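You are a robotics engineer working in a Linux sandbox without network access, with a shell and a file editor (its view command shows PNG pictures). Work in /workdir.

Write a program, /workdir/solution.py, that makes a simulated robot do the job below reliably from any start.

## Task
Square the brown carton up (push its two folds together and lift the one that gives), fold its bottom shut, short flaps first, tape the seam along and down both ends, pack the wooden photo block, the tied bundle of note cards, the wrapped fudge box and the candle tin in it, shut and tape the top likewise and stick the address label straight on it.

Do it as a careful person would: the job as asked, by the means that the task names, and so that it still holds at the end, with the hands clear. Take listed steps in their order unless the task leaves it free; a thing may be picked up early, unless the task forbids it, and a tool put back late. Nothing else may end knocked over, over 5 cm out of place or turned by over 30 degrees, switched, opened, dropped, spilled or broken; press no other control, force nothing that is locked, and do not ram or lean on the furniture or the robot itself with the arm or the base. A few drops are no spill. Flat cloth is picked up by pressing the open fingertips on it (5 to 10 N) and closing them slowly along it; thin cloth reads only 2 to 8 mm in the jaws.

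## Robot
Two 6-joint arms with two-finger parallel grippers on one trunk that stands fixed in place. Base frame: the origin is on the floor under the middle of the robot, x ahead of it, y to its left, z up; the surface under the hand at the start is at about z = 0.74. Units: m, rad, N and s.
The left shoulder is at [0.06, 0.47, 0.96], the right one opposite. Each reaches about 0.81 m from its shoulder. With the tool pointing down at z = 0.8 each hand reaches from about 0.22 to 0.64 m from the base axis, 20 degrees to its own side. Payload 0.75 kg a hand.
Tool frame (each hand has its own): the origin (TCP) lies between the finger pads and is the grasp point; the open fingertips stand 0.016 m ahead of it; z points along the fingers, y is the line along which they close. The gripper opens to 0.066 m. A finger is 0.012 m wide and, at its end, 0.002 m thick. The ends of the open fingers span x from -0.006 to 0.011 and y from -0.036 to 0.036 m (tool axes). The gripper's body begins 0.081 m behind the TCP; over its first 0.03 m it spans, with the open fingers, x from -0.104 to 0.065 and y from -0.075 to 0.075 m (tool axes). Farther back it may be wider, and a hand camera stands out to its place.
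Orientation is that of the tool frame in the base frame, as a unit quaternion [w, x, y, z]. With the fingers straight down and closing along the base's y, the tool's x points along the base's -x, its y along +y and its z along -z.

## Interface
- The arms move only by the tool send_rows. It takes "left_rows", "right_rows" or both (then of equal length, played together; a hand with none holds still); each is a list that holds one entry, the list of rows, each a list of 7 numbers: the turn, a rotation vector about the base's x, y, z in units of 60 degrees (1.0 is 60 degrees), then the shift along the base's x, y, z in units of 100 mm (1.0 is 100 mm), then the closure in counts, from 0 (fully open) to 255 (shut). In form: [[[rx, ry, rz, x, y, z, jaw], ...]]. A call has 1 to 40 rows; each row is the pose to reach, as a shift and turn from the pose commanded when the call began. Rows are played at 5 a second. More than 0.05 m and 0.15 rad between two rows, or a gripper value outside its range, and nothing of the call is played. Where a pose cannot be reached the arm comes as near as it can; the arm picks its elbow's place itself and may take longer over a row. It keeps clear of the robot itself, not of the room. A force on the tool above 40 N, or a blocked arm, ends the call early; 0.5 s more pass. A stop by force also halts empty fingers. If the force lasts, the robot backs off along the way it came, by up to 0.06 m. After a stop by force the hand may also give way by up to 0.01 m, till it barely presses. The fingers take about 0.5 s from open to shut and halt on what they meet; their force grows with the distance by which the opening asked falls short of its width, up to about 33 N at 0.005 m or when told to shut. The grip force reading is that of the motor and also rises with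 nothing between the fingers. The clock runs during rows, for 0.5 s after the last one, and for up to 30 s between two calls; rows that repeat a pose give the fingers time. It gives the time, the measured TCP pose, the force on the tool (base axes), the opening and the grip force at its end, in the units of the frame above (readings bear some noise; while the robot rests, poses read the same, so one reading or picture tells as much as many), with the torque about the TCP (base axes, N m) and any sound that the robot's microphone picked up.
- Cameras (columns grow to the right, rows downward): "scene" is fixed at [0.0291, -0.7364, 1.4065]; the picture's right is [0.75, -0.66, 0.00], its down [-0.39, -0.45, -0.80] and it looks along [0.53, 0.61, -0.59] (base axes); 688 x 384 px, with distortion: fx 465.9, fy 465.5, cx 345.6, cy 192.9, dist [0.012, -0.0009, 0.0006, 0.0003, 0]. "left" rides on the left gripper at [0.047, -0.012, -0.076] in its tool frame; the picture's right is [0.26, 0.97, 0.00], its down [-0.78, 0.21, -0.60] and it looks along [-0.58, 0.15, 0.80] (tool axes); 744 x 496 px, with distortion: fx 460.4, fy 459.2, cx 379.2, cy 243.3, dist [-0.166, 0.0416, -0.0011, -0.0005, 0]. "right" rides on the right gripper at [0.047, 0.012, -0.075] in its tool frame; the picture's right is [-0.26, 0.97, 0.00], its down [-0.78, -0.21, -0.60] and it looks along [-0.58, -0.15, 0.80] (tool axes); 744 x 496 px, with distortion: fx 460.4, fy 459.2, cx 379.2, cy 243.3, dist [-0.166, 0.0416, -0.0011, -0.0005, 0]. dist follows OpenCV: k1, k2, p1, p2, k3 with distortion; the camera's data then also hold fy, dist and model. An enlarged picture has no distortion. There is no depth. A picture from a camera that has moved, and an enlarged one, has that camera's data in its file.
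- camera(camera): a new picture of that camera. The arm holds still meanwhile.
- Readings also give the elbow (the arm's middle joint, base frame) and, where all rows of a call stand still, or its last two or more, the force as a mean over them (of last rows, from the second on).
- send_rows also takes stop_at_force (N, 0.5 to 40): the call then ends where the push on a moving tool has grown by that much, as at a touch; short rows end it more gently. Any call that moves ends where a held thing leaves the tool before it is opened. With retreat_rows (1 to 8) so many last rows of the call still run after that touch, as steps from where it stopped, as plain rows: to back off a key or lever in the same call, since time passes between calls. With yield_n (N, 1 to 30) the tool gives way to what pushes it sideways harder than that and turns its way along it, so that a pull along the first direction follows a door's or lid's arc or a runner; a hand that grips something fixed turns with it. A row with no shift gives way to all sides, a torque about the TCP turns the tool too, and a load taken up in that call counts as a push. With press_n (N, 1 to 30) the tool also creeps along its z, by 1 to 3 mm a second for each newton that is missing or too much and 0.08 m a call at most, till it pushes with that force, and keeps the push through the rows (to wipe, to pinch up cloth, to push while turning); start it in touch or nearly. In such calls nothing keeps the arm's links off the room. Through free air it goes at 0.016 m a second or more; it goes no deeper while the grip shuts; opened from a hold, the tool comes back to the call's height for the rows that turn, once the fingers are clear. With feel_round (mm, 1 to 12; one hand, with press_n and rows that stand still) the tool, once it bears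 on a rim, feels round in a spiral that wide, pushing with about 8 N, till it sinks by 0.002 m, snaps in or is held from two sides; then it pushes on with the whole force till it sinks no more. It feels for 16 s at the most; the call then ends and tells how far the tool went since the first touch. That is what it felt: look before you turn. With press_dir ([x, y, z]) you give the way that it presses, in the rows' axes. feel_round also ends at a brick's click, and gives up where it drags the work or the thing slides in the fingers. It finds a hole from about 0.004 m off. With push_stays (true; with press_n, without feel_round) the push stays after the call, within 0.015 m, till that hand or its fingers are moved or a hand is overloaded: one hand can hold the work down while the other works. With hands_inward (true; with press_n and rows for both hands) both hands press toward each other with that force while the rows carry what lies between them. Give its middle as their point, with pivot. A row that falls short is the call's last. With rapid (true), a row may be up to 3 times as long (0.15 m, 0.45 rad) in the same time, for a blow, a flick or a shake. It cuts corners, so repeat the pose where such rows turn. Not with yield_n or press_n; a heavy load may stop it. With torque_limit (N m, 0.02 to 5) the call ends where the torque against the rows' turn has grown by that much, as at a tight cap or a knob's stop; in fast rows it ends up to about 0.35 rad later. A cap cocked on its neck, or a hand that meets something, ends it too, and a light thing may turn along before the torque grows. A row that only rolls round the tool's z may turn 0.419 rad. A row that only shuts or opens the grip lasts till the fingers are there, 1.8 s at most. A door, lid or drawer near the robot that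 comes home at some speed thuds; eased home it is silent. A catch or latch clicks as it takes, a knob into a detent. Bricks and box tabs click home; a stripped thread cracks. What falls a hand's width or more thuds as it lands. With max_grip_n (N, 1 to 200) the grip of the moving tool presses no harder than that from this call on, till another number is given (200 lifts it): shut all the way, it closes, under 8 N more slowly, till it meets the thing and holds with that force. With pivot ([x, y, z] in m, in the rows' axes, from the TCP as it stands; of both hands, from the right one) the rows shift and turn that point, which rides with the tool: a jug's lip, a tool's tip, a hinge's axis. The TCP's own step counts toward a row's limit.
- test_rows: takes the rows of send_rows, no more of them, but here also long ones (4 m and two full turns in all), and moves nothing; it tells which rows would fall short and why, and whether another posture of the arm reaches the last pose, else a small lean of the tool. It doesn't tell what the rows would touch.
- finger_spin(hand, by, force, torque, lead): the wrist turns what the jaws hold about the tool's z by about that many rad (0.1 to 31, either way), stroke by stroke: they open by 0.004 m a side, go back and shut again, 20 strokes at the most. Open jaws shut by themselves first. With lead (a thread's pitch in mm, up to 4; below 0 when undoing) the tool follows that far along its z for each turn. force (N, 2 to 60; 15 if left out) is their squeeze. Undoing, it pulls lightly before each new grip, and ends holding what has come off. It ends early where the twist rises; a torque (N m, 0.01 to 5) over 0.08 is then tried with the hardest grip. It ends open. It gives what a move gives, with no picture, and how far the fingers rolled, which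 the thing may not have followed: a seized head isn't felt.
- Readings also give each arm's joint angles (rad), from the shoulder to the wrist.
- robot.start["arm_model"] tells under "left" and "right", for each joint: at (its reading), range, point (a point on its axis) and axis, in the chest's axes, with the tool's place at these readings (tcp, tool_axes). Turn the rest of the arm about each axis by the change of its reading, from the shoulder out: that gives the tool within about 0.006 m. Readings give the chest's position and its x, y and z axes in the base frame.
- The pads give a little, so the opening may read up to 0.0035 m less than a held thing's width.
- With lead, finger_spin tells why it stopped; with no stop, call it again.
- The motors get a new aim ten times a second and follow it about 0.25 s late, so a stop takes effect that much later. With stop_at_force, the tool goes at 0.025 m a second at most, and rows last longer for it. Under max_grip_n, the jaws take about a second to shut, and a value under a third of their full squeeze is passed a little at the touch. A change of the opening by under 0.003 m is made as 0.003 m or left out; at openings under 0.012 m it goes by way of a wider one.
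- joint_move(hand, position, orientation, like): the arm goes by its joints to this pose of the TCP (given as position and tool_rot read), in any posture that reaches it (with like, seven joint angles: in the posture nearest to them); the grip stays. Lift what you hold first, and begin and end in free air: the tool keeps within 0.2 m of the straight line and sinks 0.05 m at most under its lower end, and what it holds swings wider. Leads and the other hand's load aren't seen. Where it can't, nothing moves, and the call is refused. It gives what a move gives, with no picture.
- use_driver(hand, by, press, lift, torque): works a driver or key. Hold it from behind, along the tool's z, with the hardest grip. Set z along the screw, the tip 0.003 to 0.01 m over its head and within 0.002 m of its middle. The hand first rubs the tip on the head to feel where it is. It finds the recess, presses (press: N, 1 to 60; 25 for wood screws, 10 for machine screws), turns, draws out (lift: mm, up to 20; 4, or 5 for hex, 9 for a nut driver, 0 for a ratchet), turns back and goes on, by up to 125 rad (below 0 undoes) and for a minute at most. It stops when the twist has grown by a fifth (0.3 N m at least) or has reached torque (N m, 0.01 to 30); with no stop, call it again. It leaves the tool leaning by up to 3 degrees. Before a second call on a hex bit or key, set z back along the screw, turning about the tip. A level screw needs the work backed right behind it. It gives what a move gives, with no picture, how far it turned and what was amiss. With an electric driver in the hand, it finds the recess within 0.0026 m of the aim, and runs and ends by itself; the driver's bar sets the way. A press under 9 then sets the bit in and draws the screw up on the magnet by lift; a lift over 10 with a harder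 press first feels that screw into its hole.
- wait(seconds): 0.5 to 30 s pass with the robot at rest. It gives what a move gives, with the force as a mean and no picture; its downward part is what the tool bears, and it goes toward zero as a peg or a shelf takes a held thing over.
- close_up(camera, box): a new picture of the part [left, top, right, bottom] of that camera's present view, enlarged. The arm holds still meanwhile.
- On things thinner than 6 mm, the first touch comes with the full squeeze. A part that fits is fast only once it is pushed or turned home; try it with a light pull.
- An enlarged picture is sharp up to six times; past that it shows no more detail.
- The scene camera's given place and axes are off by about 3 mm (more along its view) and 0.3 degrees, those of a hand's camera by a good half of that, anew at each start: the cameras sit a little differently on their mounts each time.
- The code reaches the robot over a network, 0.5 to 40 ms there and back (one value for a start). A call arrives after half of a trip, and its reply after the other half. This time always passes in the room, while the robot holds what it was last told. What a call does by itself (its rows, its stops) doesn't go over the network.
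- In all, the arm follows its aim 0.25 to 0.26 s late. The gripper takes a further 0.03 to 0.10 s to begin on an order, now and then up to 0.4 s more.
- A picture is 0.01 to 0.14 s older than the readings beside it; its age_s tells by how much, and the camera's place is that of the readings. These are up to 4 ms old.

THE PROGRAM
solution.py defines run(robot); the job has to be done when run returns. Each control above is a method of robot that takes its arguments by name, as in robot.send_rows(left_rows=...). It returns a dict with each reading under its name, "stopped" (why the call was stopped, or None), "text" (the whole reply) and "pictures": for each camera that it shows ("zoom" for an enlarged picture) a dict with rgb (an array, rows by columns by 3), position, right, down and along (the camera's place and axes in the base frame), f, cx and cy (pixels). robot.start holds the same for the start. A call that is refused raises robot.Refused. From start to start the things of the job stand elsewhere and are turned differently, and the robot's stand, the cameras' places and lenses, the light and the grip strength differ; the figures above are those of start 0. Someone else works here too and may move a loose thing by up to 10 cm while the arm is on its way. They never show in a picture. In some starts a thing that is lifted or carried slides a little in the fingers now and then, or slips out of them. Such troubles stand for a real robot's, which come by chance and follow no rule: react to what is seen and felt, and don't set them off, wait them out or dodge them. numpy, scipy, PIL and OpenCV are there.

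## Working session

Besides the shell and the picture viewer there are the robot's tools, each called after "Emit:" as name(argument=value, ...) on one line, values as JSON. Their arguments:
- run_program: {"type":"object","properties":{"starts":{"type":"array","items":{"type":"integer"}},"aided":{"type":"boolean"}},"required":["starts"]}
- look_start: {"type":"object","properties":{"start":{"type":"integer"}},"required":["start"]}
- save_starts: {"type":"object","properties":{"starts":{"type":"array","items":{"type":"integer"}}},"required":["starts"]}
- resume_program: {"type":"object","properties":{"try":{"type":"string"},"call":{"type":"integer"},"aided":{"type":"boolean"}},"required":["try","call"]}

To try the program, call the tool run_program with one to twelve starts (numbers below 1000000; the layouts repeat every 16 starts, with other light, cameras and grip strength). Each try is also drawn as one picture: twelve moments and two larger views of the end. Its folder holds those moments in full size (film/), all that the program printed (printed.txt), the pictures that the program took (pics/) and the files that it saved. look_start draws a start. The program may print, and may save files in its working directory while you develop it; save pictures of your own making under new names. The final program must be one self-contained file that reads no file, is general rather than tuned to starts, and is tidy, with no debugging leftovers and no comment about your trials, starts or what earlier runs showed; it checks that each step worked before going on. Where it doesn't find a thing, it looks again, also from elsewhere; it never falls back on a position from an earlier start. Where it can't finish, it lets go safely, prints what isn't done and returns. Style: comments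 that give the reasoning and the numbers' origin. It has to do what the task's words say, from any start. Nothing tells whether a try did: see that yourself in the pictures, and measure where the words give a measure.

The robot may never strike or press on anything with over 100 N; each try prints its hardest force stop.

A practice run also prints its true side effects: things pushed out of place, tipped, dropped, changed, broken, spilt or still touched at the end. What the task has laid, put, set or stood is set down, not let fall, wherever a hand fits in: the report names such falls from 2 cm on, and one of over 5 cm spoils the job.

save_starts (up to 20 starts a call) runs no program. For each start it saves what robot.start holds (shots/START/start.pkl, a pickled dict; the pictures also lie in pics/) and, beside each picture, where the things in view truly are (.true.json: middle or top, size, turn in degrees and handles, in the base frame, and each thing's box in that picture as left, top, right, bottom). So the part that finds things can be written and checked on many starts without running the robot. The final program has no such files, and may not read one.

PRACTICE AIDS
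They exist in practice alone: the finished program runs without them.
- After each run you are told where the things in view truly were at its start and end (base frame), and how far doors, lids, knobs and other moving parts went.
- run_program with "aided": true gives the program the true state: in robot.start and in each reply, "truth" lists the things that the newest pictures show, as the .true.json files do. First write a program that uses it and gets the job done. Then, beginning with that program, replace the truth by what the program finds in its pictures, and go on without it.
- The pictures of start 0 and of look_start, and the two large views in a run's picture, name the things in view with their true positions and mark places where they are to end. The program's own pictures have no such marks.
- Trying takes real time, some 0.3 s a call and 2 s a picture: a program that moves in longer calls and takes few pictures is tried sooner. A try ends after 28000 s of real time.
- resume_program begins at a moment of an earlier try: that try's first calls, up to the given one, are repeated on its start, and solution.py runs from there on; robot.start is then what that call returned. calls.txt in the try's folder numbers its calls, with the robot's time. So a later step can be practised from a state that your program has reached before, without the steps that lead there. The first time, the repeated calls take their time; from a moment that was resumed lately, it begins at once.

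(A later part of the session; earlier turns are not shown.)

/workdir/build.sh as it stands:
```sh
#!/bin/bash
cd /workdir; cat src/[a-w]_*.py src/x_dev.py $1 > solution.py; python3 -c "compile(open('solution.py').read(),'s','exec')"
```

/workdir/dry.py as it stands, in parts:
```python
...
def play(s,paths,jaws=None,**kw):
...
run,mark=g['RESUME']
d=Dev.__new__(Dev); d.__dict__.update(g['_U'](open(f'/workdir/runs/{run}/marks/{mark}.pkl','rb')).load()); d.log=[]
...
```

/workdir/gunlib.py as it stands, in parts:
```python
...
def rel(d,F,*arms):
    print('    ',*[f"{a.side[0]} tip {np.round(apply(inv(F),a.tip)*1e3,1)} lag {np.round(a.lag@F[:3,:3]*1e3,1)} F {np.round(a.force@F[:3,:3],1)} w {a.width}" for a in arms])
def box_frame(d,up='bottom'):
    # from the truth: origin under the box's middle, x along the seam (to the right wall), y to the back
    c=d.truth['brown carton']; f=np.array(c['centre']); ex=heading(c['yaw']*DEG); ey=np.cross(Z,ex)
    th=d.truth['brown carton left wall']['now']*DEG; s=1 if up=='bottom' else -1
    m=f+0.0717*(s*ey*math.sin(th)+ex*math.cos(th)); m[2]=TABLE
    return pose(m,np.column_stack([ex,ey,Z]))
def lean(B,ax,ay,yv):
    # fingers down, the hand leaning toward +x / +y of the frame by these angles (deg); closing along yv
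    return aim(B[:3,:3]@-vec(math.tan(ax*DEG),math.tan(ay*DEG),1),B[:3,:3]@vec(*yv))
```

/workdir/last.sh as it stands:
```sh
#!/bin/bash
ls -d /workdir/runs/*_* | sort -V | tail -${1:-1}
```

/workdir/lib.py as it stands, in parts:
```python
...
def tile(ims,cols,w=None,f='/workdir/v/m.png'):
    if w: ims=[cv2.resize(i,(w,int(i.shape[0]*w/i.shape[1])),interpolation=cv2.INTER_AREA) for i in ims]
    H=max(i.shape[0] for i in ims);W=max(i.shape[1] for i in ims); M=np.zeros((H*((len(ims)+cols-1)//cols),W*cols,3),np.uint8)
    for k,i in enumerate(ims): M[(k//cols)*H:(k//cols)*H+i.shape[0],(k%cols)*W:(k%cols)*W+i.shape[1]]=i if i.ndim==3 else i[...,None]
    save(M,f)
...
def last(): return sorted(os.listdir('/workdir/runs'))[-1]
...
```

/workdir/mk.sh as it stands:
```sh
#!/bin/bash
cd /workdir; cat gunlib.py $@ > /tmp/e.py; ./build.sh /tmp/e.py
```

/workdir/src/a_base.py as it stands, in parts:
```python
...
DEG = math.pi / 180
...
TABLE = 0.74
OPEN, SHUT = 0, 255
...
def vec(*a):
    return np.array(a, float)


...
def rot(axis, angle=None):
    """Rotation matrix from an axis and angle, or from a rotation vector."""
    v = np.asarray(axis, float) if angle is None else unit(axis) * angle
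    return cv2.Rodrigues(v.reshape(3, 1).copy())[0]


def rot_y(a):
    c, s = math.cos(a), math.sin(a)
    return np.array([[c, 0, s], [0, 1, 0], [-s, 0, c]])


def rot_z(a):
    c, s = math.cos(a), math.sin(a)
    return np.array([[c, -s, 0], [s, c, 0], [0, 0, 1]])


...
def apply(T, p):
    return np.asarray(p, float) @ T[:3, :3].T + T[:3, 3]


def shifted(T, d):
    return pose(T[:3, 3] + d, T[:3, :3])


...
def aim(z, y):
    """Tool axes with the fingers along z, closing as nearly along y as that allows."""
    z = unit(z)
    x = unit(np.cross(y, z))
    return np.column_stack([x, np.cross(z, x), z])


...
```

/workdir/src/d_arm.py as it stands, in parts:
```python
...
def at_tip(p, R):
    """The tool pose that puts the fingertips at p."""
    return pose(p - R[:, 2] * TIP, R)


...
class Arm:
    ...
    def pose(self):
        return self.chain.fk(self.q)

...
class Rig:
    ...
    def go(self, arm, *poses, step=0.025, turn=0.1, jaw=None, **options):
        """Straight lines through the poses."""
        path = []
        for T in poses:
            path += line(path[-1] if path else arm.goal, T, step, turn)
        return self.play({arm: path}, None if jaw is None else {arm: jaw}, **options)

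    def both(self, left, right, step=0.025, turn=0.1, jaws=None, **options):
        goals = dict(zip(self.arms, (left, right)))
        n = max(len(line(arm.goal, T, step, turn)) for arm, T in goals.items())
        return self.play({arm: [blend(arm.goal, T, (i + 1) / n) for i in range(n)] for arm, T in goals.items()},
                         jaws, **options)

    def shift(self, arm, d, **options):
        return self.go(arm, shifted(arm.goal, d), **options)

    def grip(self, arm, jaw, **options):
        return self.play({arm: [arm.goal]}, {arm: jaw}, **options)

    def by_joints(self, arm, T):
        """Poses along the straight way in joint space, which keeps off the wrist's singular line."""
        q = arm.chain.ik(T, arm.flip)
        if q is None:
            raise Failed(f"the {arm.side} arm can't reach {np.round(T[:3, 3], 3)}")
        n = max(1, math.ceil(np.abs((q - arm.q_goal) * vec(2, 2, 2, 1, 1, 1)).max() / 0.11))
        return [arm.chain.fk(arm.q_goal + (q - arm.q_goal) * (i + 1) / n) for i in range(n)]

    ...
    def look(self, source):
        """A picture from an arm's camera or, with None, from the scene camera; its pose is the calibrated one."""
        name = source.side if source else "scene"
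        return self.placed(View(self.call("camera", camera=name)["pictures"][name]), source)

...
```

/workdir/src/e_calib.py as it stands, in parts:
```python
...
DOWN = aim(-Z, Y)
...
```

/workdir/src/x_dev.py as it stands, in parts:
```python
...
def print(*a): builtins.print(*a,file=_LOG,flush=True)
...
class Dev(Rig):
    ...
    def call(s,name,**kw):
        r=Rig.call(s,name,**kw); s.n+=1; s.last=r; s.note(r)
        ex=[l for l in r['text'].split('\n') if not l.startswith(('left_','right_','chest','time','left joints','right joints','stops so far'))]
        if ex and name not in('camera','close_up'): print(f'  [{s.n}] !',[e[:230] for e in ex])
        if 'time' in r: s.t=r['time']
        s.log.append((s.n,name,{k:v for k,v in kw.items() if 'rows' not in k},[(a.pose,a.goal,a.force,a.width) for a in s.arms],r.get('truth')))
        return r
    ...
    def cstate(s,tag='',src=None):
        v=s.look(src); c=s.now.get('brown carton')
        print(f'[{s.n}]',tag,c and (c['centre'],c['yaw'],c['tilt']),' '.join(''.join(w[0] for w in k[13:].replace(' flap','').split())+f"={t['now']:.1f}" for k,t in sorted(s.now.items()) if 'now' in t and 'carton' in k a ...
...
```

View /workdir/v/m.png

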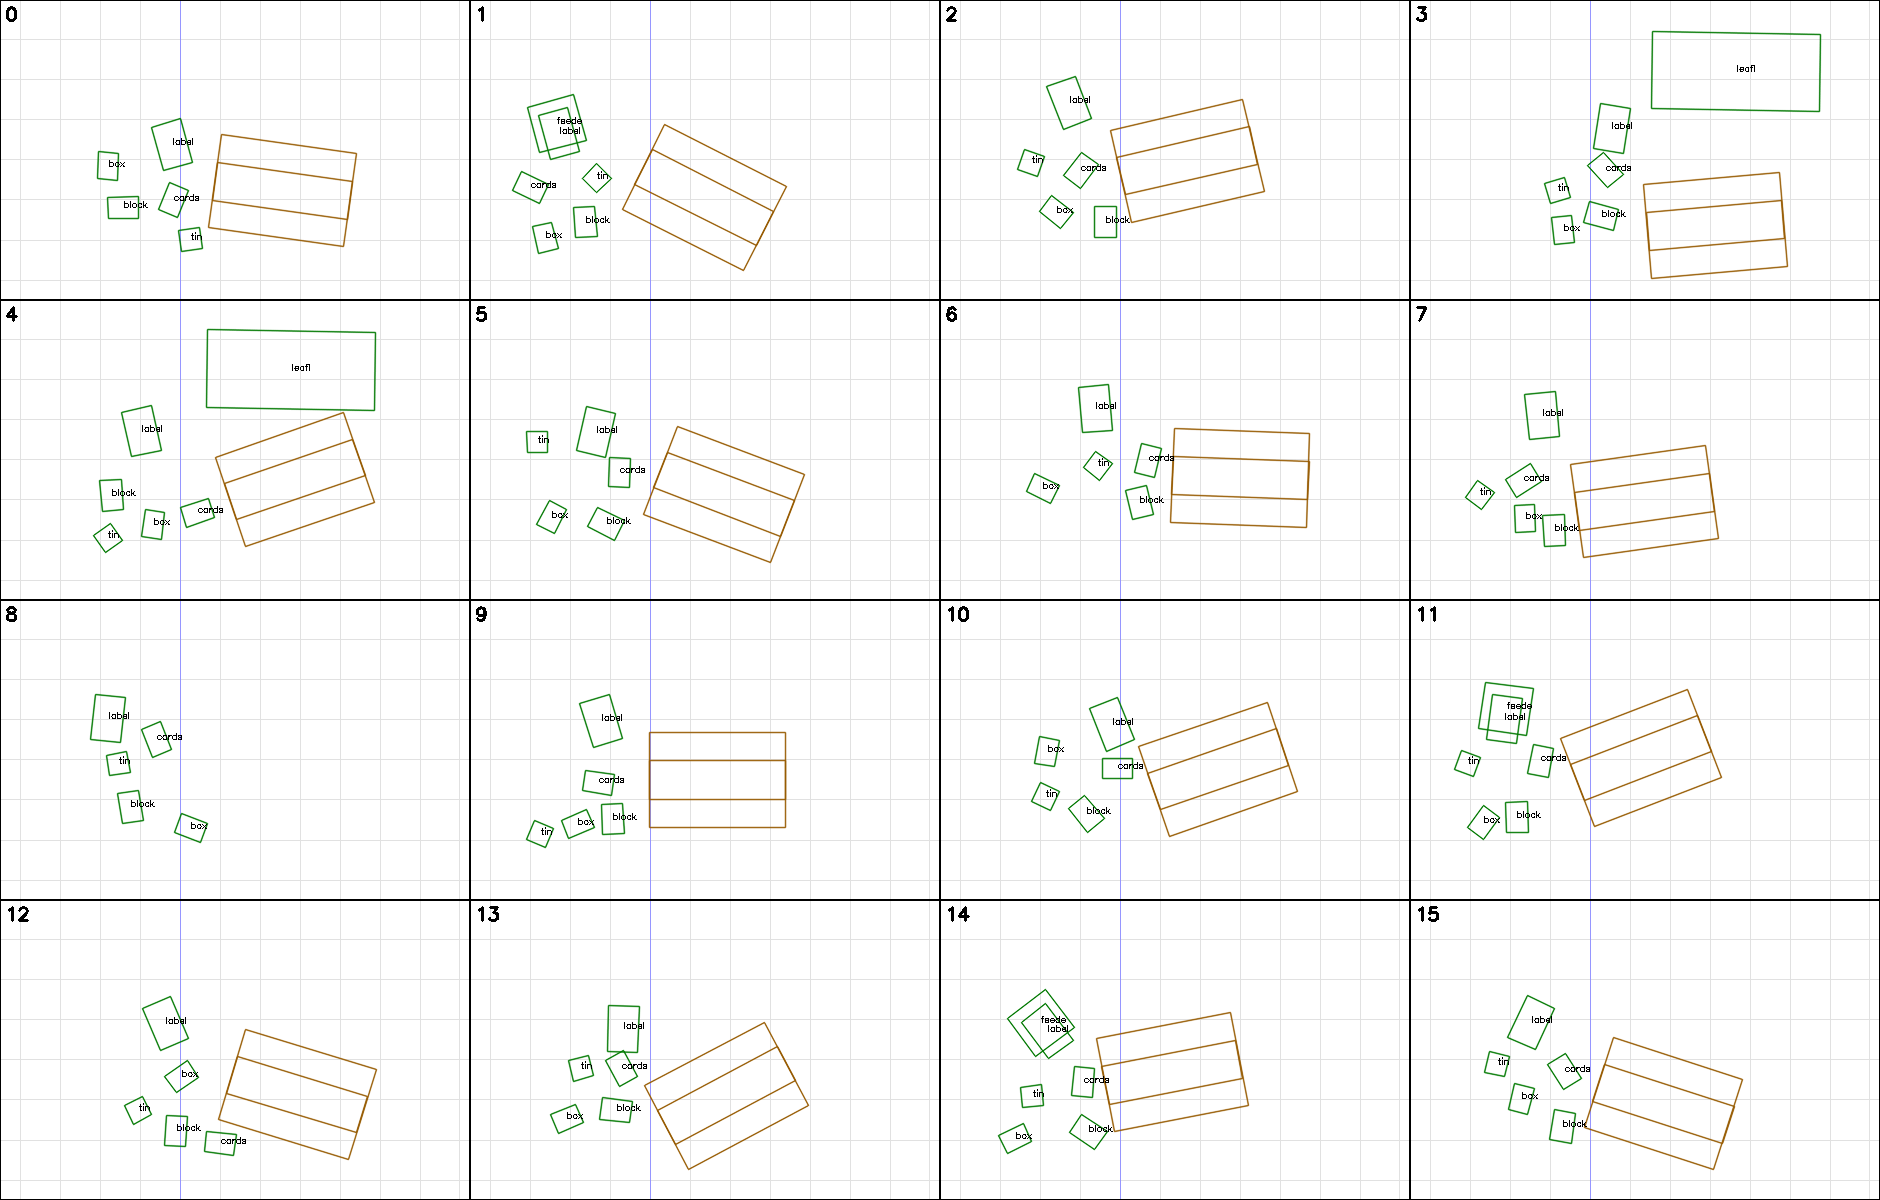

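```bash
cd /workdir && cat > e10.py <<'EOF'
RESUME=('036_start11','standing')
def main(d,L,R):
    B=box_frame(d); print(B[:3,3])
    d.both(shifted(L.goal,Z*0.05),shifted(R.goal,Z*0.05))
    H=at_tip(vec(0.099,0,0.205),aim(-Z+0.3*-X,-X))
    d.play({L:d.by_joints(L,pose((0.3,0.25,1.08),DOWN)),R:d.by_joints(R,shifted(B@H,Z*0.06))},{L:SHUT,R:OPEN})
    d.go(R,B@H); d.grip(R,SHUT); d.cstate('pinched')
    B=pose((0.375,-0.04,TABLE),rot_z(-90*DEG))
    d.go(R,B@H,step=0.012); d.cstate('slid'); d.grip(R,OPEN); d.shift(R,Z*0.06); d.cstate('let go')
    B=box_frame(d); print(B[:3,3]); P=lambda *p:apply(B,p)
    if d.n<100 and B[0,3]>0.41: B=pose((0.375,-0.04,TABLE),rot_z(-90*DEG))
    d.mark('placed')
    def short(s,th,r,ax):
        t=th*DEG; p=vec(0.098-r*math.sin(t)+0.006*math.cos(t),0.02,0.163+r*math.cos(t)+0.006*math.sin(t))*vec(s,1,1)
        return at_tip(P(*p),lean(B,s*ax,-8,(-1,0,0)))
    ex=B[:3,0]
    d.play({L:d.by_joints(L,shifted(short(-1,0,0.05,35),-ex*0.04+Z*0.04)),R:d.by_joints(R,shifted(short(1,0,0.05,35),ex*0.04+Z*0.04))},{L:SHUT,R:SHUT})
    d.both(short(-1,-10,0.05,35),short(1,-10,0.05,35)); d.cstate('pre'); rel(d,B,L,R)
    t0=-10
    rr=lambda t:np.interp(t,(0,90,140),(0.05,0.042,0.04)); ax=lambda t:np.interp(t,(0,90,140),(35,25,15))
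    def arc(a,b):
        ts=np.linspace(a,b,int(abs(b-a)/8)+2)[1:]
        d.play({L:[short(-1,t,rr(t),ax(t)) for t in ts],R:[short(1,t,rr(t),ax(t)) for t in ts]}); d.cstate(b); rel(d,B,L,R)
    for a,b in ((-10,45),(45,90),(90,20),(20,115),(115,140),(140,70)): arc(a,b)
    d.both(shifted(L.goal,Z*0.1-ex*0.05),shifted(R.goal,Z*0.1+ex*0.05)); d.cstate('free'); d.look(L); d.look(R)
    d.call('wait',seconds=20); d.cstate('later')
    d.mark('shorts')
EOF
./mk.sh e10.py && python3 dry.py
```

```text
dry ok
```

Emit:
resume_program(try="036_start11", call=81, aided=true)

```text
start 11: the program ran to its end; ended at 162 s after 31 calls; force stops 0; side effects: none; picture: runs/037_start11/film.png
truly, at the start (base frame, m): brown carton middle [0.48, -0.063, 0.742], turned -69.0 degrees; wooden photo block middle [0.357, 0.183, 0.752], turned -88.0 degrees; brown carton inside top [0.441, -0.078, 0.813], turned -69.0 degrees; tied bundle of note cards middle [0.498, 0.123, 0.75], turned -100.0 degrees; wrapped fudge box middle [0.344, 0.267, 0.757], turned 54.0 degrees; candle tin middle [0.491, 0.306, 0.757], turned -110.0 degrees; address label middle [0.602, 0.214, 0.815], turned -98.0 degrees; brown carton left bottom flap middle [0.395, -0.064, 0.748], turned to 0.0 degrees (shut 90.0, open 0.0); brown carton front bottom flap middle [0.402, -0.093, 0.742], turned to 0.0 degrees (shut 90.0, open 0.0); brown carton left wall middle [0.469, -0.035, 0.748], turned to 2.0 degrees (shut 90.0, open 0.0); label feeder middle [0.628, 0.21, 0.777], turned -98.0 degrees; brown carton back bottom flap middle [0.452, -0.224, 0.751], turned to 0.0 degrees (shut 90.0, open 0.0); brown carton back wall middle [0.53, -0.194, 0.751], turned to 178.0 degrees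 (shut 90.0, open 0.0); brown carton left top flap middle [0.544, -0.007, 0.748], turned to 0.0 degrees (shut 90.0, open 0.0); brown carton front top flap middle [0.559, -0.034, 0.742], turned to 0.0 degrees (shut 90.0, open 0.0)
truly, at the end (base frame, m): brown carton middle [0.325, -0.042, 0.859], turned -55.0 degrees; wooden photo block middle [0.358, 0.184, 0.752], turned -89.0 degrees; tied bundle of note cards middle [0.498, 0.123, 0.75], turned -100.0 degrees; wrapped fudge box middle [0.344, 0.267, 0.757], turned 54.0 degrees; candle tin middle [0.491, 0.306, 0.757], turned -110.0 degrees; address label middle [0.602, 0.214, 0.815], turned -98.0 degrees; brown carton front bottom flap middle [0.326, -0.042, 0.943], turned to 0.5 degrees (shut 90.0, open 0.0); brown carton back bottom flap middle [0.469, -0.039, 0.943], turned to -1.3 degrees (shut 90.0, open 0.0); brown carton left bottom flap middle [0.34, 0.042, 0.939], turned to 1.3 degrees (shut 90.0, open 0.0); brown carton right bottom flap middle [0.454, -0.123, 0.939], turned to 4.3 degrees (shut 90.0, open 0.0); brown carton left wall middle [0.34, 0.043, 0.859], turned to 55.6 degrees (shut 90.0, open 0.0); brown carton back wall middle [0.468, -0.04, 0.859], turned to 124.4 degrees (shut 90.0, open 0.0); brown carton right wall middle [0.454, -0.125, 0.859], turned to 55.6 degrees (shut 90.0, open 0.0); brown carton front top flap middle [0.325, -0.043, 0.775], turned to -0.4 degrees (shut 90.0, open 0.0); brown carton right top flap middle [0.454, -0.125, 0.779], turned to -0.0 degrees (shut 90.0, open 0.0); brown carton back top flap middle [0.468, -0.04, 0.775], turned to 0.1 degrees (shut 90.0, open 0.0)
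truly, parts that move: brown carton left bottom flap turns from 90 (shut) to 0 (open) degrees: 0 at the start, 0 to 3.9 on the way, 1.3 at the end; brown carton front bottom flap turns from 90 (shut) to 0 (open) degrees: 0 at the start, -1.4 to 0.5 on the way, 0.5 at the end; brown carton left wall turns from 90 (shut) to 0 (open) degrees: 2 at the start, 2 to 131.5 on the way, 55.6 at the end; brown carton back bottom flap turns from 90 (shut) to 0 (open) degrees: 0 at the start, -9.9 to 0.5 on the way, -1.3 at the end; brown carton back wall turns from 90 (shut) to 0 (open) degrees: 178 at the start, 48.5 to 178 on the way, 124.4 at the end; brown carton left top flap turns from 90 (shut) to 0 (open) degrees: 0 at the start, 0 to 0 on the way, 0 at the end; brown carton front top flap turns from 90 (shut) to 0 (open) degrees: 0 at the start, -1.6 to 1.1 on the way, -0.4 at the end; brown carton back top flap turns from 90 (shut) to 0 (open) degrees: -0 at the start, -2.8 to 0.5 on the way, 0.1 at the end
```

```bash
cd /workdir && cat $(./last.sh)/out.txt
```

```text
[ 0.4169 -0.123   0.74  ]
[86] pinched ([0.338, -0.024, 0.873], -120.0, 96) bb=-9.2 bw=108.2 lw=71.8 rb=-6.1 rw=71.8
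[88] slid ([0.326, 0.04, 0.859], -121.0, 90) bb=-9.9 bt=-2.8 bw=103.3 ft=1.0 lw=76.7 rb=-8.8 rw=76.7
[91] let go ([0.327, 0.042, 0.859], -120.0, 90) bb=-1.6 bt=-1.6 bw=103.2 ft=1.1 lw=76.8 rb=-1.0 rw=76.8
[ 0.3793 -0.0071  0.74  ]
== mark placed call 91
[94] pre ([0.327, 0.042, 0.859], -120.0, 90) bb=-1.6 bt=-1.6 bw=103.2 ft=1.1 lw=76.8 rb=-1.0 rw=76.8
     l tip [-112.3   19.6  213.1] lag [ 0.3 -0.4  1.9] F [-1.2  0.9  2.1] w 0.0 r tip [113.8  20.9 209. ] lag [ 1.1  0.9 -2.1] F [ 3.3  0.7 -1.6] w 0.0
[96] 45 ([0.358, 0.023, 0.859], -90.0, 90) bb=-2.9 bw=138.9 fb=-1.4 lb=3.9 lw=41.1 rb=6.2 rw=41.1
     l tip [-75.   22.2 201.2] lag [-5.3  2.1  1.4] F [-2.7 -7.   0.5] w 0.0 r tip [ 70.5  21.5 198.1] lag [ 0.8  1.4 -1.6] F [ 5.8  0.2 -1.5] w 0.0
[98] 90 ([0.353, 0.027, 0.859], -79.0, 90) bb=-2.2 bw=150.0 fb=-1.4 lb=3.3 lw=30.0 rb=4.2 rw=30.0
     l tip [-60.4  22.6 170. ] lag [-4.4  2.5  1. ] F [-0.8  0.6  3.8] w 0.0 r tip [ 57.   22.2 169.3] lag [1.  2.2 0.3] F [ 7.1  1.1 -0.1] w 0.0
[100] 20 ([0.331, 0.006, 0.859], -78.0, 90) bb=-1.8 bw=124.8 fb=-1.0 lb=1.5 lw=55.2 rb=4.2 rw=55.2
     l tip [-86.3  20.4 208.4] lag [ 0.9  0.4 -1.9] F [0.9 9.5 0.7] w 0.0 r tip [ 86.7  18.7 210.1] lag [-0.5 -1.3 -0.3] F [-5.6  0.2  0.1] w 0.0
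[102] 115 ([0.344, 0.028, 0.859], -72.0, 90) bb=-2.3 bw=150.9 ft=-1.3 lb=2.3 lw=29.1 rb=4.3 rw=29.1
     l tip [-63.9  21.7 153.2] lag [-5.6  1.5  2. ] F [-1.3  0.8  2.9] w 0.0 r tip [ 53.   24.7 163.4] lag [-4.9  4.6 12.1] F [5.1 0.5 0.6] w 0.0
[104] 140 ([0.338, 0.021, 0.859], -69.0, 90) bb=-2.2 bw=146.8 lb=2.6 lw=33.2 rb=4.4 rw=33.2
     l tip [-69.8  21.7 142.2] lag [-2.3  1.5  5.9] F [-1.8 -4.3 10.1] w 0.0 r tip [ 65.2  22.8 140.9] lag [-2.3  2.8  4.7] F [6.4 1.1 4. ] w 0.0
[106] 70 ([0.329, -0.01, 0.859], -56.0, 90) bb=-1.3 bw=138.6 lb=1.3 lw=41.4 rb=4.3 rw=41.4
     l tip [-60.4  20.2 181.1] lag [-1.4  0.2 -2.5] F [ 0.1  1.4 -2.3] w 0.0 r tip [ 59.3  19.6 182.5] lag [ 0.4 -0.3 -1.1] F [-6.1 -0.1 -1.1] w 0.0
[108] free ([0.325, -0.042, 0.859], -55.0, 90) bb=-1.3 bw=124.4 lb=1.3 lw=55.6 rb=4.3 rw=55.6
[112] later ([0.325, -0.042, 0.859], -55.0, 90) bb=-1.3 bw=124.4 lb=1.3 lw=55.6 rb=4.3 rw=55.6
== mark shorts call 112
```

```bash
cd /workdir && cat > film.py <<'EOF'
import sys,glob
from lib import *
run=sys.argv[1] if len(sys.argv)>1 and '_' in sys.argv[1] else last()
fs=sorted(glob.glob(f'runs/{run}/film/*.png')); idx=[int(a) for a in sys.argv[1:] if a.isdigit()] or range(len(fs))
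ims=[]
for i in idx:
    im=np.array(Image.open(fs[i]).convert('RGB')); h,w=im.shape[:2]; im=np.ascontiguousarray(im[int(h*.2):int(h*.95),int(w*.3):int(w*.8)]); cv2.putText(im,os.path.basename(fs[i])[:-4],(3,14),0,0.5,(255,255,0)); ims.append(im)
tile(ims,4,400)
EOF
python3 film.py
```

```text
(no output)
```

View /workdir/v/m.png

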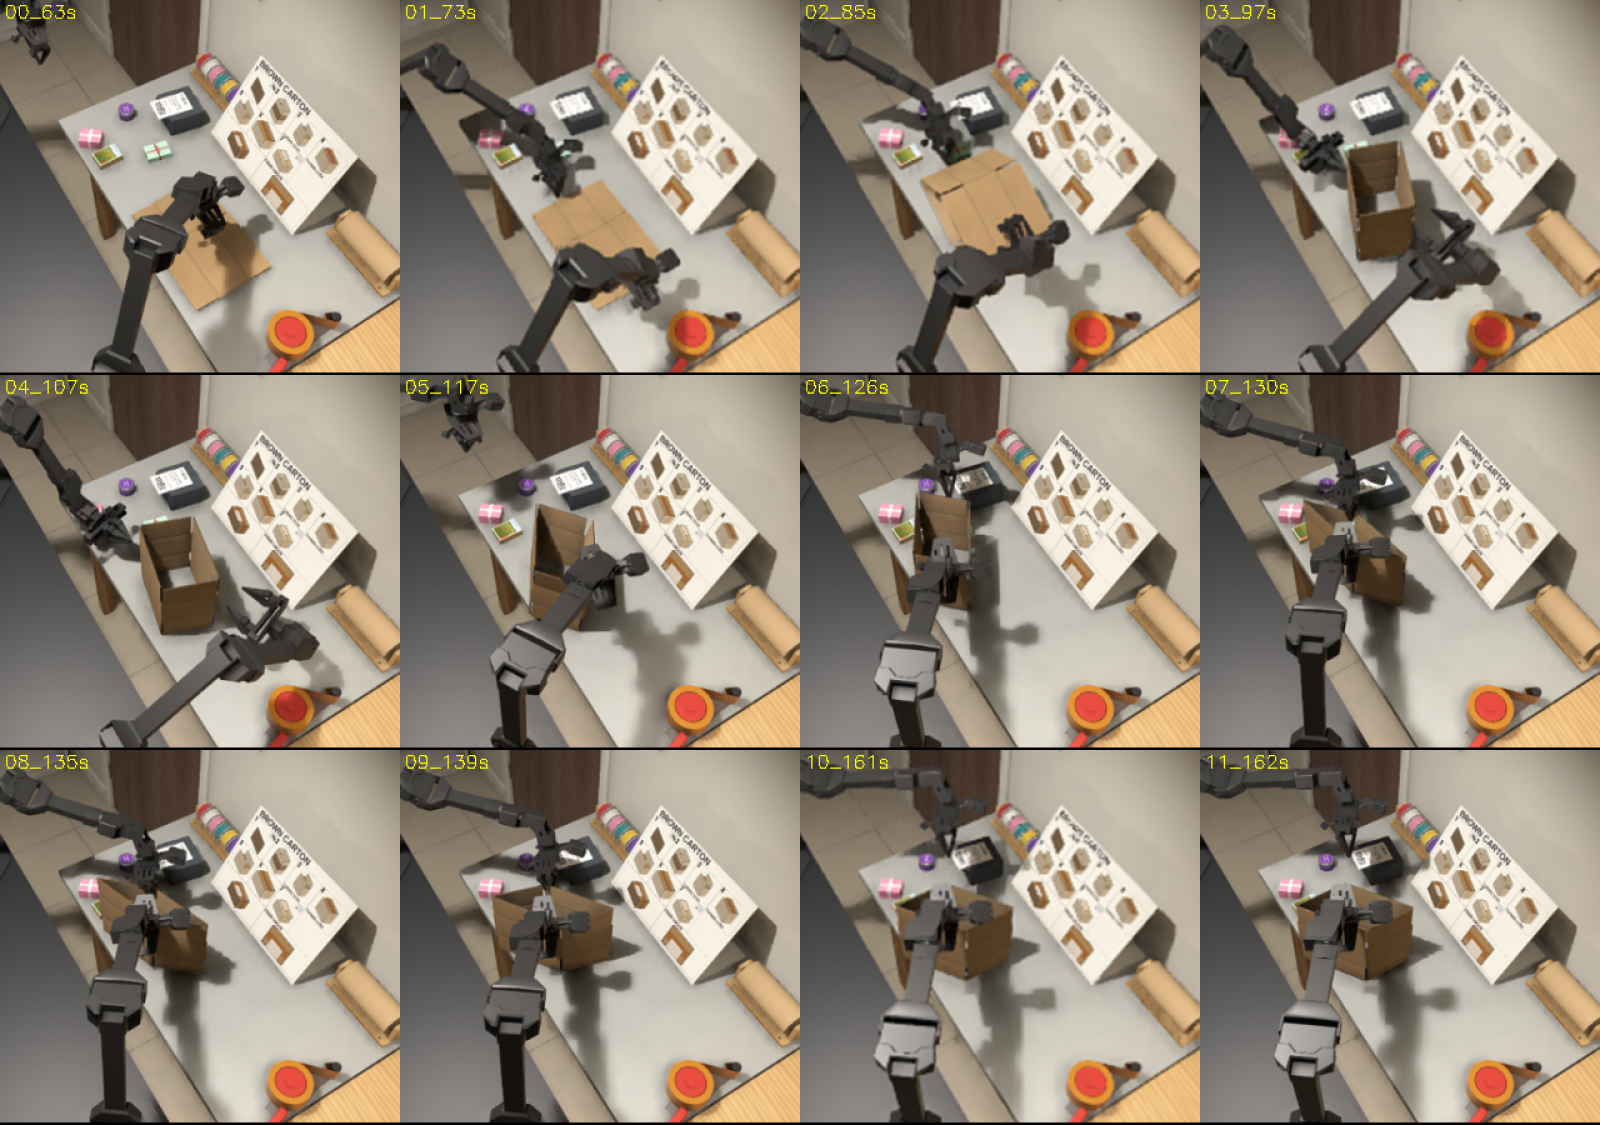

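```bash
cd /workdir && cat > e10.py <<'EOF'
RESUME=('036_start11','standing')
def main(d,L,R):
    B=box_frame(d); print(B[:3,3])
    d.both(shifted(L.goal,Z*0.16+Y*0.02),shifted(R.goal,Z*0.16-Y*0.02)); d.cstate('up')
    H=at_tip(vec(0.099,0,0.212),aim(-Z+0.1*-X,-X))
    d.play({L:d.by_joints(L,pose((0.3,0.25,1.08),DOWN)),R:d.by_joints(R,shifted(B@H,Z*0.07))},{L:SHUT,R:OPEN}); d.cstate('over')
    d.go(R,B@H); d.grip(R,SHUT); d.cstate('pinched')
    B=pose((0.375,-0.04,TABLE),rot_z(-90*DEG))
    d.go(R,B@H,step=0.012); d.cstate('slid'); d.grip(R,OPEN); d.shift(R,Z*0.06); d.cstate('let go')
    B=box_frame(d); print(B[:3,3]); P=lambda *p:apply(B,p)
    if B[0,3]>0.41: B=pose((0.375,-0.04,TABLE),rot_z(-90*DEG))
    d.mark('placed')
    def short(s,th,r,ax):
        t=th*DEG; p=vec(0.098-r*math.sin(t)+0.006*math.cos(t),0.0,0.163+r*math.cos(t)+0.006*math.sin(t))*vec(s,1,1)
        return at_tip(P(*p),lean(B,s*ax,0,(0,-1,0) if s>0 else (0,1,0)))
    ex=B[:3,0]
    d.play({L:d.by_joints(L,shifted(short(-1,0,0.05,45),-ex*0.04+Z*0.06)),R:d.by_joints(R,shifted(short(1,0,0.05,45),ex*0.04+Z*0.06))},{L:OPEN,R:OPEN})
    d.both(short(-1,-10,0.05,45),short(1,-10,0.05,45)); d.cstate('pre'); rel(d,B,L,R)
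    rr=lambda t:np.interp(t,(0,90,140),(0.05,0.042,0.04)); ax=lambda t:np.interp(t,(0,90,140),(45,45,25))
    def arc(a,b):
        ts=np.linspace(a,b,int(abs(b-a)/8)+2)[1:]
        d.play({L:[short(-1,t,rr(t),ax(t)) for t in ts],R:[short(1,t,rr(t),ax(t)) for t in ts]}); d.cstate(b); rel(d,B,L,R)
    for a,b in ((-10,10),(10,20),(20,30),(30,45),(45,70),(70,90)): arc(a,b)
    d.look(L); d.look(R)
    d.mark('short90')
    arc(90,0)
EOF
./mk.sh e10.py && python3 dry.py
```

```text
dry ok
```

Emit:
resume_program(try="036_start11", call=81, aided=true)

```text
start 11: the program ran to its end; ended at 138 s after 31 calls; force stops 0; side effects: none; picture: runs/038_start11/film.png
truly, at the start (base frame, m): brown carton middle [0.48, -0.063, 0.742], turned -69.0 degrees; wooden photo block middle [0.357, 0.183, 0.752], turned -88.0 degrees; brown carton inside top [0.441, -0.078, 0.813], turned -69.0 degrees; tied bundle of note cards middle [0.498, 0.123, 0.75], turned -100.0 degrees; wrapped fudge box middle [0.344, 0.267, 0.757], turned 54.0 degrees; candle tin middle [0.491, 0.306, 0.757], turned -110.0 degrees; address label middle [0.602, 0.214, 0.815], turned -98.0 degrees; brown carton left bottom flap middle [0.395, -0.064, 0.748], turned to 0.0 degrees (shut 90.0, open 0.0); brown carton front bottom flap middle [0.402, -0.093, 0.742], turned to 0.0 degrees (shut 90.0, open 0.0); brown carton left wall middle [0.469, -0.035, 0.748], turned to 2.0 degrees (shut 90.0, open 0.0); label feeder middle [0.628, 0.21, 0.777], turned -98.0 degrees; brown carton back bottom flap middle [0.452, -0.224, 0.751], turned to 0.0 degrees (shut 90.0, open 0.0); brown carton back wall middle [0.53, -0.194, 0.751], turned to 178.0 degrees (shut 90.0, open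 0.0); brown carton left top flap middle [0.544, -0.007, 0.748], turned to 0.0 degrees (shut 90.0, open 0.0); brown carton front top flap middle [0.559, -0.034, 0.742], turned to 0.0 degrees (shut 90.0, open 0.0)
truly, at the end (base frame, m): brown carton middle [0.305, -0.094, 0.859], turned -11.0 degrees; wooden photo block middle [0.358, 0.184, 0.752], turned -89.0 degrees; brown carton inside top [0.319, -0.024, 0.901], turned -11.0 degrees; wrapped fudge box middle [0.344, 0.267, 0.757], turned 54.0 degrees; candle tin middle [0.491, 0.306, 0.757], turned -110.0 degrees; address label middle [0.602, 0.214, 0.815], turned -98.0 degrees; brown carton front bottom flap middle [0.304, -0.095, 0.943], turned to -1.3 degrees (shut 90.0, open 0.0); brown carton back bottom flap middle [0.403, 0.011, 0.943], turned to -1.3 degrees (shut 90.0, open 0.0); brown carton left bottom flap middle [0.255, -0.022, 0.939], turned to 1.0 degrees (shut 90.0, open 0.0); brown carton right bottom flap middle [0.453, -0.063, 0.939], turned to 1.2 degrees (shut 90.0, open 0.0); brown carton back wall middle [0.403, 0.01, 0.859], turned to 122.9 degrees (shut 90.0, open 0.0); brown carton left wall middle [0.254, -0.021, 0.859], turned to 57.1 degrees (shut 90.0, open 0.0); brown carton right wall middle [0.453, -0.063, 0.859], turned to 57.1 degrees (shut 90.0, open 0.0); brown carton front top flap middle [0.305, -0.095, 0.775], turned to -0.6 degrees (shut 90.0, open 0.0); brown carton back top flap middle [0.403, 0.01, 0.775], turned to -0.3 degrees (shut 90.0, open 0.0); brown carton right top flap middle [0.453, -0.063, 0.779], turned to -0.0 degrees (shut 90.0, open 0.0)
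truly, parts that move: brown carton left bottom flap turns from 90 (shut) to 0 (open) degrees: 0 at the start, 0 to 6.5 on the way, 1 at the end; brown carton front bottom flap turns from 90 (shut) to 0 (open) degrees: 0 at the start, -3.9 to 0.1 on the way, -1.3 at the end; brown carton left wall turns from 90 (shut) to 0 (open) degrees: 2 at the start, 2 to 85.3 on the way, 57.1 at the end; brown carton back bottom flap turns from 90 (shut) to 0 (open) degrees: 0 at the start, -2.5 to 0 on the way, -1.3 at the end; brown carton back wall turns from 90 (shut) to 0 (open) degrees: 178 at the start, 94.7 to 178 on the way, 122.9 at the end; brown carton left top flap turns from 90 (shut) to 0 (open) degrees: 0 at the start, 0 to 0 on the way, 0 at the end; brown carton front top flap turns from 90 (shut) to 0 (open) degrees: 0 at the start, -0.6 to 0.8 on the way, -0.6 at the end; brown carton right wall turns from 90 (shut) to 0 (open) degrees: 85.3 at the start, 33.2 to 85.3 on the way, 57.1 at the end
```

```bash
cd /workdir && cat $(./last.sh)/out.txt
```

```text
[ 0.4169 -0.123   0.74  ]
[83] up ([0.349, -0.1, 0.859], -104.0, 90) bw=94.7 lw=85.3 rw=85.3
[85] over ([0.349, -0.1, 0.859], -104.0, 90) bw=94.7 lw=85.3 rw=85.3
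[88] pinched ([0.33, -0.099, 0.861], -93.0, 90) bw=101.1 lw=78.9 rb=-3.7 rw=78.9
[90] slid ([0.282, -0.038, 0.859], -79.0, 90) bw=101.5 ft=0.8 lw=78.5 rb=-5.0 rw=78.5
[93] let go ([0.282, -0.038, 0.859], -79.0, 90) bw=101.5 ft=0.8 lw=78.5 rb=-0.7 rw=78.5
[ 0.3537 -0.0386  0.74  ]
== mark placed call 93
[96] pre ([0.282, -0.039, 0.859], -79.0, 90) bw=101.6 ft=0.8 lb=1.2 lw=78.4 rb=-0.7 rw=78.4
     l tip [-113.9   -0.3  209.8] lag [-1.3 -0.3 -1.3] F [0.3 0.3 1.9] w 0.0659 r tip [113.9   0.1 209. ] lag [ 1.3  0.1 -2.2] F [-0.   1.3  1.9] w 0.0657
[98] 10 ([0.272, -0.058, 0.859], -58.0, 90) bw=111.2 lb=1.6 lw=68.8 rb=1.7 rw=68.8
     l tip [-96.7   0.8 211.2] lag [-1.3  0.8 -1.1] F [-5.5 -2.4 -0.1] w 0.0659 r tip [ 98.2   0.8 211.3] lag [ 2.8  0.8 -1.1] F [ 3.3 -4.7  0.3] w 0.0657
[100] 20 ([0.268, -0.064, 0.859], -46.0, 90) bw=120.6 lb=1.6 lw=59.4 rb=1.7 rw=59.4
     l tip [-88.6   0.7 209.3] lag [-1.4  0.6 -1. ] F [-4.5 -2.5  0.3] w 0.0659 r tip [ 89.1   1.1 209.2] lag [ 2.   1.  -1.2] F [ 2.7 -4.2  0.9] w 0.0657
[102] 30 ([0.261, -0.067, 0.858], -38.0, 89) bw=128.1 lb=1.6 lw=51.9 rb=1.7 rw=51.9
     l tip [-80.8   0.8 204.8] lag [-1.2  0.7 -2.1] F [-5.1 -1.7  0.3] w 0.0659 r tip [ 82.4   2.3 206.6] lag [ 2.9  2.2 -0.4] F [ 2.7 -3.9  0.3] w 0.0657
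[104] 45 ([0.258, -0.069, 0.858], -33.0, 89) bw=132.1 lb=3.1 lw=47.9 rb=2.0 rw=47.9
     l tip [-70.8   2.5 200.6] lag [-1.1  2.4  0.8] F [-5.9 -2.3  3.1] w 0.0659 r tip [ 74.8   4.9 199.3] lag [ 5.1  4.8 -0.5] F [ 3.9 -3.2 -0.4] w 0.0657
[106] 70 ([0.261, -0.066, 0.858], -30.0, 90) bb=-1.7 bt=-4.0 bw=139.1 fb=-2.5 lb=5.7 lw=40.9 rb=4.7 rw=40.9
     l tip [-57.2   4.9 194.6] lag [ 1.4  4.8 10.8] F [-6.8 -2.4  8.4] w 0.0659 r tip [ 71.5  13.7 185.6] lag [12.6 13.1  1.9] F [5.  3.  3.4] w 0.0652
[108] 90 ([0.27, -0.061, 0.859], -21.0, 90) bb=-2.5 bt=-6.9 bw=146.8 fb=-3.9 lb=6.5 lw=33.2 rb=2.0 rw=33.2
     l tip [-51.1   6.2 187.9] lag [ 4.5  5.9 18.4] F [-1.3  1.4 13.7] w 0.0659 r tip [ 58.4   3.2 166.8] lag [ 2.3  3.1 -2.1] F [0.3 1.1 1.4] w 0.0657
== mark short90 call 110
[112] 0 ([0.305, -0.094, 0.859], -11.0, 90) bb=-1.3 bw=122.9 fb=-1.3 lb=1.0 lw=57.1 rb=1.2 rw=57.1
     l tip [-104.1   -1.1  212.3] lag [-0.1 -1.1 -0.7] F [5.3 2.4 0. ] w 0.0659 r tip [103.4  -1.  212.4] lag [-0.6 -1.  -0.5] F [-1.3  5.2 -0.2] w 0.0657
```

```bash
cd /workdir && cat > e11.py <<'EOF'
RESUME=('036_start11','bent')
def main(d,L,R):
    span=lambda th:math.sqrt(0.2**2+0.14**2+2*0.2*0.14*math.cos(th*DEG)); extra=0.0047
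    def hold(s):
        th,mx,my,mz,yaw,sl,roll,bl,br=s
        M=rot_z(yaw*DEG)@rot_y(-sl*DEG)@rot(X,-roll*DEG); e1,e2,e3=M.T; h=(span(th)+extra)/2; m=vec(mx,my,mz)
        def tool(z): return np.column_stack([-e2,np.cross(z,-e2),z])
        return at_tip(m-e1*h,tool(e1*math.cos(bl*DEG)-e3*math.sin(bl*DEG))),at_tip(m+e1*h,tool(-e1*math.cos(br*DEG)-e3*math.sin(br*DEG)))@pose((0,0.033,0))
    s0=vec(135,0.42,-0.12,0.74+0.138,-70,0,90,0,0)
    def to(th,n=10):
        nonlocal s0
        s1=s0.copy(); s1[0]=th; PP=[hold(s0+(s1-s0)*(k+1)/n) for k in range(n)]; s0=s1
        d.play({L:[p[0] for p in PP],R:[p[1] for p in PP]}); d.cstate(th)
    d.call('wait',seconds=25); d.cstate('held')
    to(70,20); d.call('wait',seconds=25); d.cstate('rested')
    for th in (145,155):
        to(th,20); to(70,20)
    d.mark('over')
EOF
./mk.sh e11.py && python3 dry.py
```

```text
dry ok
```

Emit:
resume_program(try="036_start11", call=73, aided=true)

```text
start 11: the program ran to its end; ended at 175 s after 14 calls; force stops 0; side effects: none; picture: runs/039_start11/film.png
truly, at the start (base frame, m): brown carton middle [0.48, -0.063, 0.742], turned -69.0 degrees; wooden photo block middle [0.357, 0.183, 0.752], turned -88.0 degrees; brown carton inside top [0.441, -0.078, 0.813], turned -69.0 degrees; tied bundle of note cards middle [0.498, 0.123, 0.75], turned -100.0 degrees; wrapped fudge box middle [0.344, 0.267, 0.757], turned 54.0 degrees; candle tin middle [0.491, 0.306, 0.757], turned -110.0 degrees; address label middle [0.602, 0.214, 0.815], turned -98.0 degrees; brown carton left bottom flap middle [0.395, -0.064, 0.748], turned to 0.0 degrees (shut 90.0, open 0.0); brown carton front bottom flap middle [0.402, -0.093, 0.742], turned to 0.0 degrees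 (shut 90.0, open 0.0); brown carton left wall middle [0.469, -0.035, 0.748], turned to 2.0 degrees (shut 90.0, open 0.0); label feeder middle [0.628, 0.21, 0.777], turned -98.0 degrees; brown carton back bottom flap middle [0.452, -0.224, 0.751], turned to 0.0 degrees (shut 90.0, open 0.0); brown carton back wall middle [0.53, -0.194, 0.751], turned to 178.0 degrees (shut 90.0, open 0.0); brown carton left top flap middle [0.544, -0.007, 0.748], turned to 0.0 degrees (shut 90.0, open 0.0); brown carton front top flap middle [0.559, -0.034, 0.742], turned to 0.0 degrees (shut 90.0, open 0.0)
truly, at the end (base frame, m): brown carton middle [0.341, -0.114, 0.859], turned -105.0 degrees; wooden photo block middle [0.357, 0.183, 0.752], turned -88.0 degrees; brown carton inside top [0.41, -0.133, 0.901], turned -105.0 degrees; tied bundle of note cards middle [0.498, 0.123, 0.75], turned -100.0 degrees; wrapped fudge box middle [0.344, 0.267, 0.757], turned 54.0 degrees; candle tin middle [0.491, 0.306, 0.757], turned -110.0 degrees; address label middle [0.602, 0.214, 0.815], turned -98.0 degrees; brown carton left wall middle [0.439, -0.025, 0.859], turned to 97.5 degrees (shut 90.0, open 0.0); brown carton left bottom flap middle [0.439, -0.025, 0.939], turned to 0.0 degrees (shut 90.0, open 0.0); brown carton right wall middle [0.385, -0.222, 0.859], turned to 97.5 degrees (shut 90.0, open 0.0); brown carton back wall middle [0.483, -0.133, 0.859], turned to 82.5 degrees (shut 90.0, open 0.0); brown carton left top flap middle [0.439, -0.025, 0.779], turned to 0.0 degrees (shut 90.0, open 0.0); brown carton right bottom flap middle [0.385, -0.222, 0.939], turned to 0.0 degrees (shut 90.0, open 0.0); brown carton back bottom flap middle [0.483, -0.133, 0.943], turned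 to 0.0 degrees (shut 90.0, open 0.0); brown carton front bottom flap middle [0.341, -0.114, 0.943], turned to 0.1 degrees (shut 90.0, open 0.0); brown carton right top flap middle [0.385, -0.222, 0.779], turned to -0.0 degrees (shut 90.0, open 0.0)
truly, parts that move: brown carton left bottom flap turns from 90 (shut) to 0 (open) degrees: 0 at the start, 0 to 0 on the way, 0 at the end; brown carton front bottom flap turns from 90 (shut) to 0 (open) degrees: 0 at the start, 0 to 0.1 on the way, 0.1 at the end; brown carton left wall turns from 90 (shut) to 0 (open) degrees: 2 at the start, 2 to 135.1 on the way, 97.5 at the end; brown carton back bottom flap turns from 90 (shut) to 0 (open) degrees: 0 at the start, 0 to 0 on the way, 0 at the end; brown carton back wall turns from 90 (shut) to 0 (open) degrees: 178 at the start, 45 to 178 on the way, 82.5 at the end; brown carton left top flap turns from 90 (shut) to 0 (open) degrees: 0 at the start, 0 to 0 on the way, 0 at the end; brown carton front top flap turns from 90 (shut) to 0 (open) degrees: 0 at the start, 0 to 0.3 on the way, 0.3 at the end; brown carton back top flap turns from 90 (shut) to 0 (open) degrees: -0 at the start, -0 to 1.8 on the way, 1.8 at the end
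```

```bash
cd /workdir && cat $(./last.sh)/out.txt
```

```text
[75] held ([0.353, -0.144, 0.859], -116.0, 90) bw=46.6 lw=133.4 rw=133.4
[77] 70 ([0.347, -0.109, 0.859], -107.0, 90) bw=83.5 lw=96.5 rw=96.5
[79] rested ([0.347, -0.109, 0.859], -107.0, 90) bw=83.5 lw=96.5 rw=96.5
[81] 145 ([0.358, -0.151, 0.859], -117.0, 90) bt=1.3 bw=45.0 lw=135.0 rw=135.0
[83] 70 ([0.345, -0.112, 0.859], -107.0, 90) bw=82.7 lw=97.3 rw=97.3
[85] 155 ([0.365, -0.162, 0.859], -114.0, 90) bt=1.8 bw=45.0 lw=135.1 rw=135.0
[87] 70 ([0.341, -0.114, 0.859], -105.0, 90) bw=82.5 lw=97.5 rw=97.5
== mark over call 87
```

```bash
cd /workdir && cat > e12.py <<'EOF'
RESUME=('039_start11','over')
def main(d,L,R):
    span=lambda th:math.sqrt(0.2**2+0.14**2+2*0.2*0.14*math.cos(th*DEG)); extra=0.0047
    def hold(s):
        th,mx,my,mz,yaw,sl,roll,bl,br=s
        M=rot_z(yaw*DEG)@rot_y(-sl*DEG)@rot(X,-roll*DEG); e1,e2,e3=M.T; h=(span(th)+extra)/2; m=vec(mx,my,mz)
        def tool(z): return np.column_stack([-e2,np.cross(z,-e2),z])
        return at_tip(m-e1*h,tool(e1*math.cos(bl*DEG)-e3*math.sin(bl*DEG))),at_tip(m+e1*h,tool(-e1*math.cos(br*DEG)-e3*math.sin(br*DEG)))@pose((0,0.033,0))
    s0=vec(70,0.42,-0.12,0.74+0.138,-70,0,90,0,0)
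    def to(n=10,**kw):
        nonlocal s0
        s1=s0.copy()
        for k,v in kw.items(): s1['th mx my mz yaw'.split().index(k)]=v
        PP=[hold(s0+(s1-s0)*(k+1)/n) for k in range(n)]; s0=s1
        d.play({L:[p[0] for p in PP],R:[p[1] for p in PP]}); d.cstate(kw)
    to(th=112); to(4,mz=0.9); to(12,mx=0.385,my=-0.05,yaw=-60); to(th=70)
    d.both(shifted(L.goal,Z*0.15+Y*0.02),shifted(R.goal,Z*0.15-Y*0.02)); d.cstate('up')
    B=box_frame(d); print(B[:3,3]); P=lambda *p:apply(B,p)
    if B[0,3]>0.405: B=pose((0.385,-0.05,TABLE),rot_z(-95*DEG))
    d.mark('placed')
    def short(s,th,r,ax):
        t=th*DEG; p=vec(0.098-r*math.sin(t)+0.006*math.cos(t),0.0,0.163+r*math.cos(t)+0.006*math.sin(t))*vec(s,1,1)
        return at_tip(P(*p),lean(B,s*ax,0,(-1,0,0)))
    ex=B[:3,0]
    d.play({L:d.by_joints(L,shifted(short(-1,0,0.05,40),-ex*0.04+Z*0.06)),R:d.by_joints(R,shifted(short(1,0,0.05,40),ex*0.04+Z*0.06))},{L:SHUT,R:SHUT})
    d.both(short(-1,-10,0.05,40),short(1,-10,0.05,40)); d.cstate('pre'); rel(d,B,L,R)
    rr=lambda t:np.interp(t,(0,90,140),(0.05,0.042,0.04)); ax=lambda t:np.interp(t,(0,90,140),(40,30,20))
    def arc(a,b):
        ts=np.linspace(a,b,int(abs(b-a)/8)+2)[1:]
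        d.play({L:[short(-1,t,rr(t),ax(t)) for t in ts],R:[short(1,t,rr(t),ax(t)) for t in ts]}); d.cstate(b); rel(d,B,L,R)
    for a,b in ((-10,5),(5,15),(15,30),(30,45),(45,70),(70,90)): arc(a,b)
    d.look(L); d.look(R)
    d.mark('short90')
    arc(90,0)
EOF
./mk.sh e12.py && python3 dry.py
```

```text
  line to(th=112); to(4,mz=0.9); to(12,mx=0.385,my=-0.05,yaw=-60); to(th=70) left margin -0.05 q=[-0.97  0.54  2.29 -3.07  1.26 -0.02]
  line to(th=112); to(4,mz=0.9); to(12,mx=0.385,my=-0.05,yaw=-60); to(th=70) left margin -0.05 q=[-0.97  0.54  2.31 -3.06  1.28 -0.02]
  line d.both(shifted(L.goal,Z*0.15+Y*0.02),shifted(R.goal,Z*0.15-Y*0.02)); d left margin -0.03 q=[-0.96  0.41  2.47 -3.05  1.31 -0.02]
dry ok
```

```bash
cd /workdir && sed -i 's/mx=0.385,my=-0.05,yaw=-60/mx=0.385,my=-0.06,yaw=-72/; s/rot_z(-95\*DEG)/rot_z(-106*DEG)/; s/pose((0.385,-0.05,TABLE)/pose((0.385,-0.06,TABLE)/' e12.py && ./mk.sh e12.py && python3 dry.py
```

```text
dry ok
```

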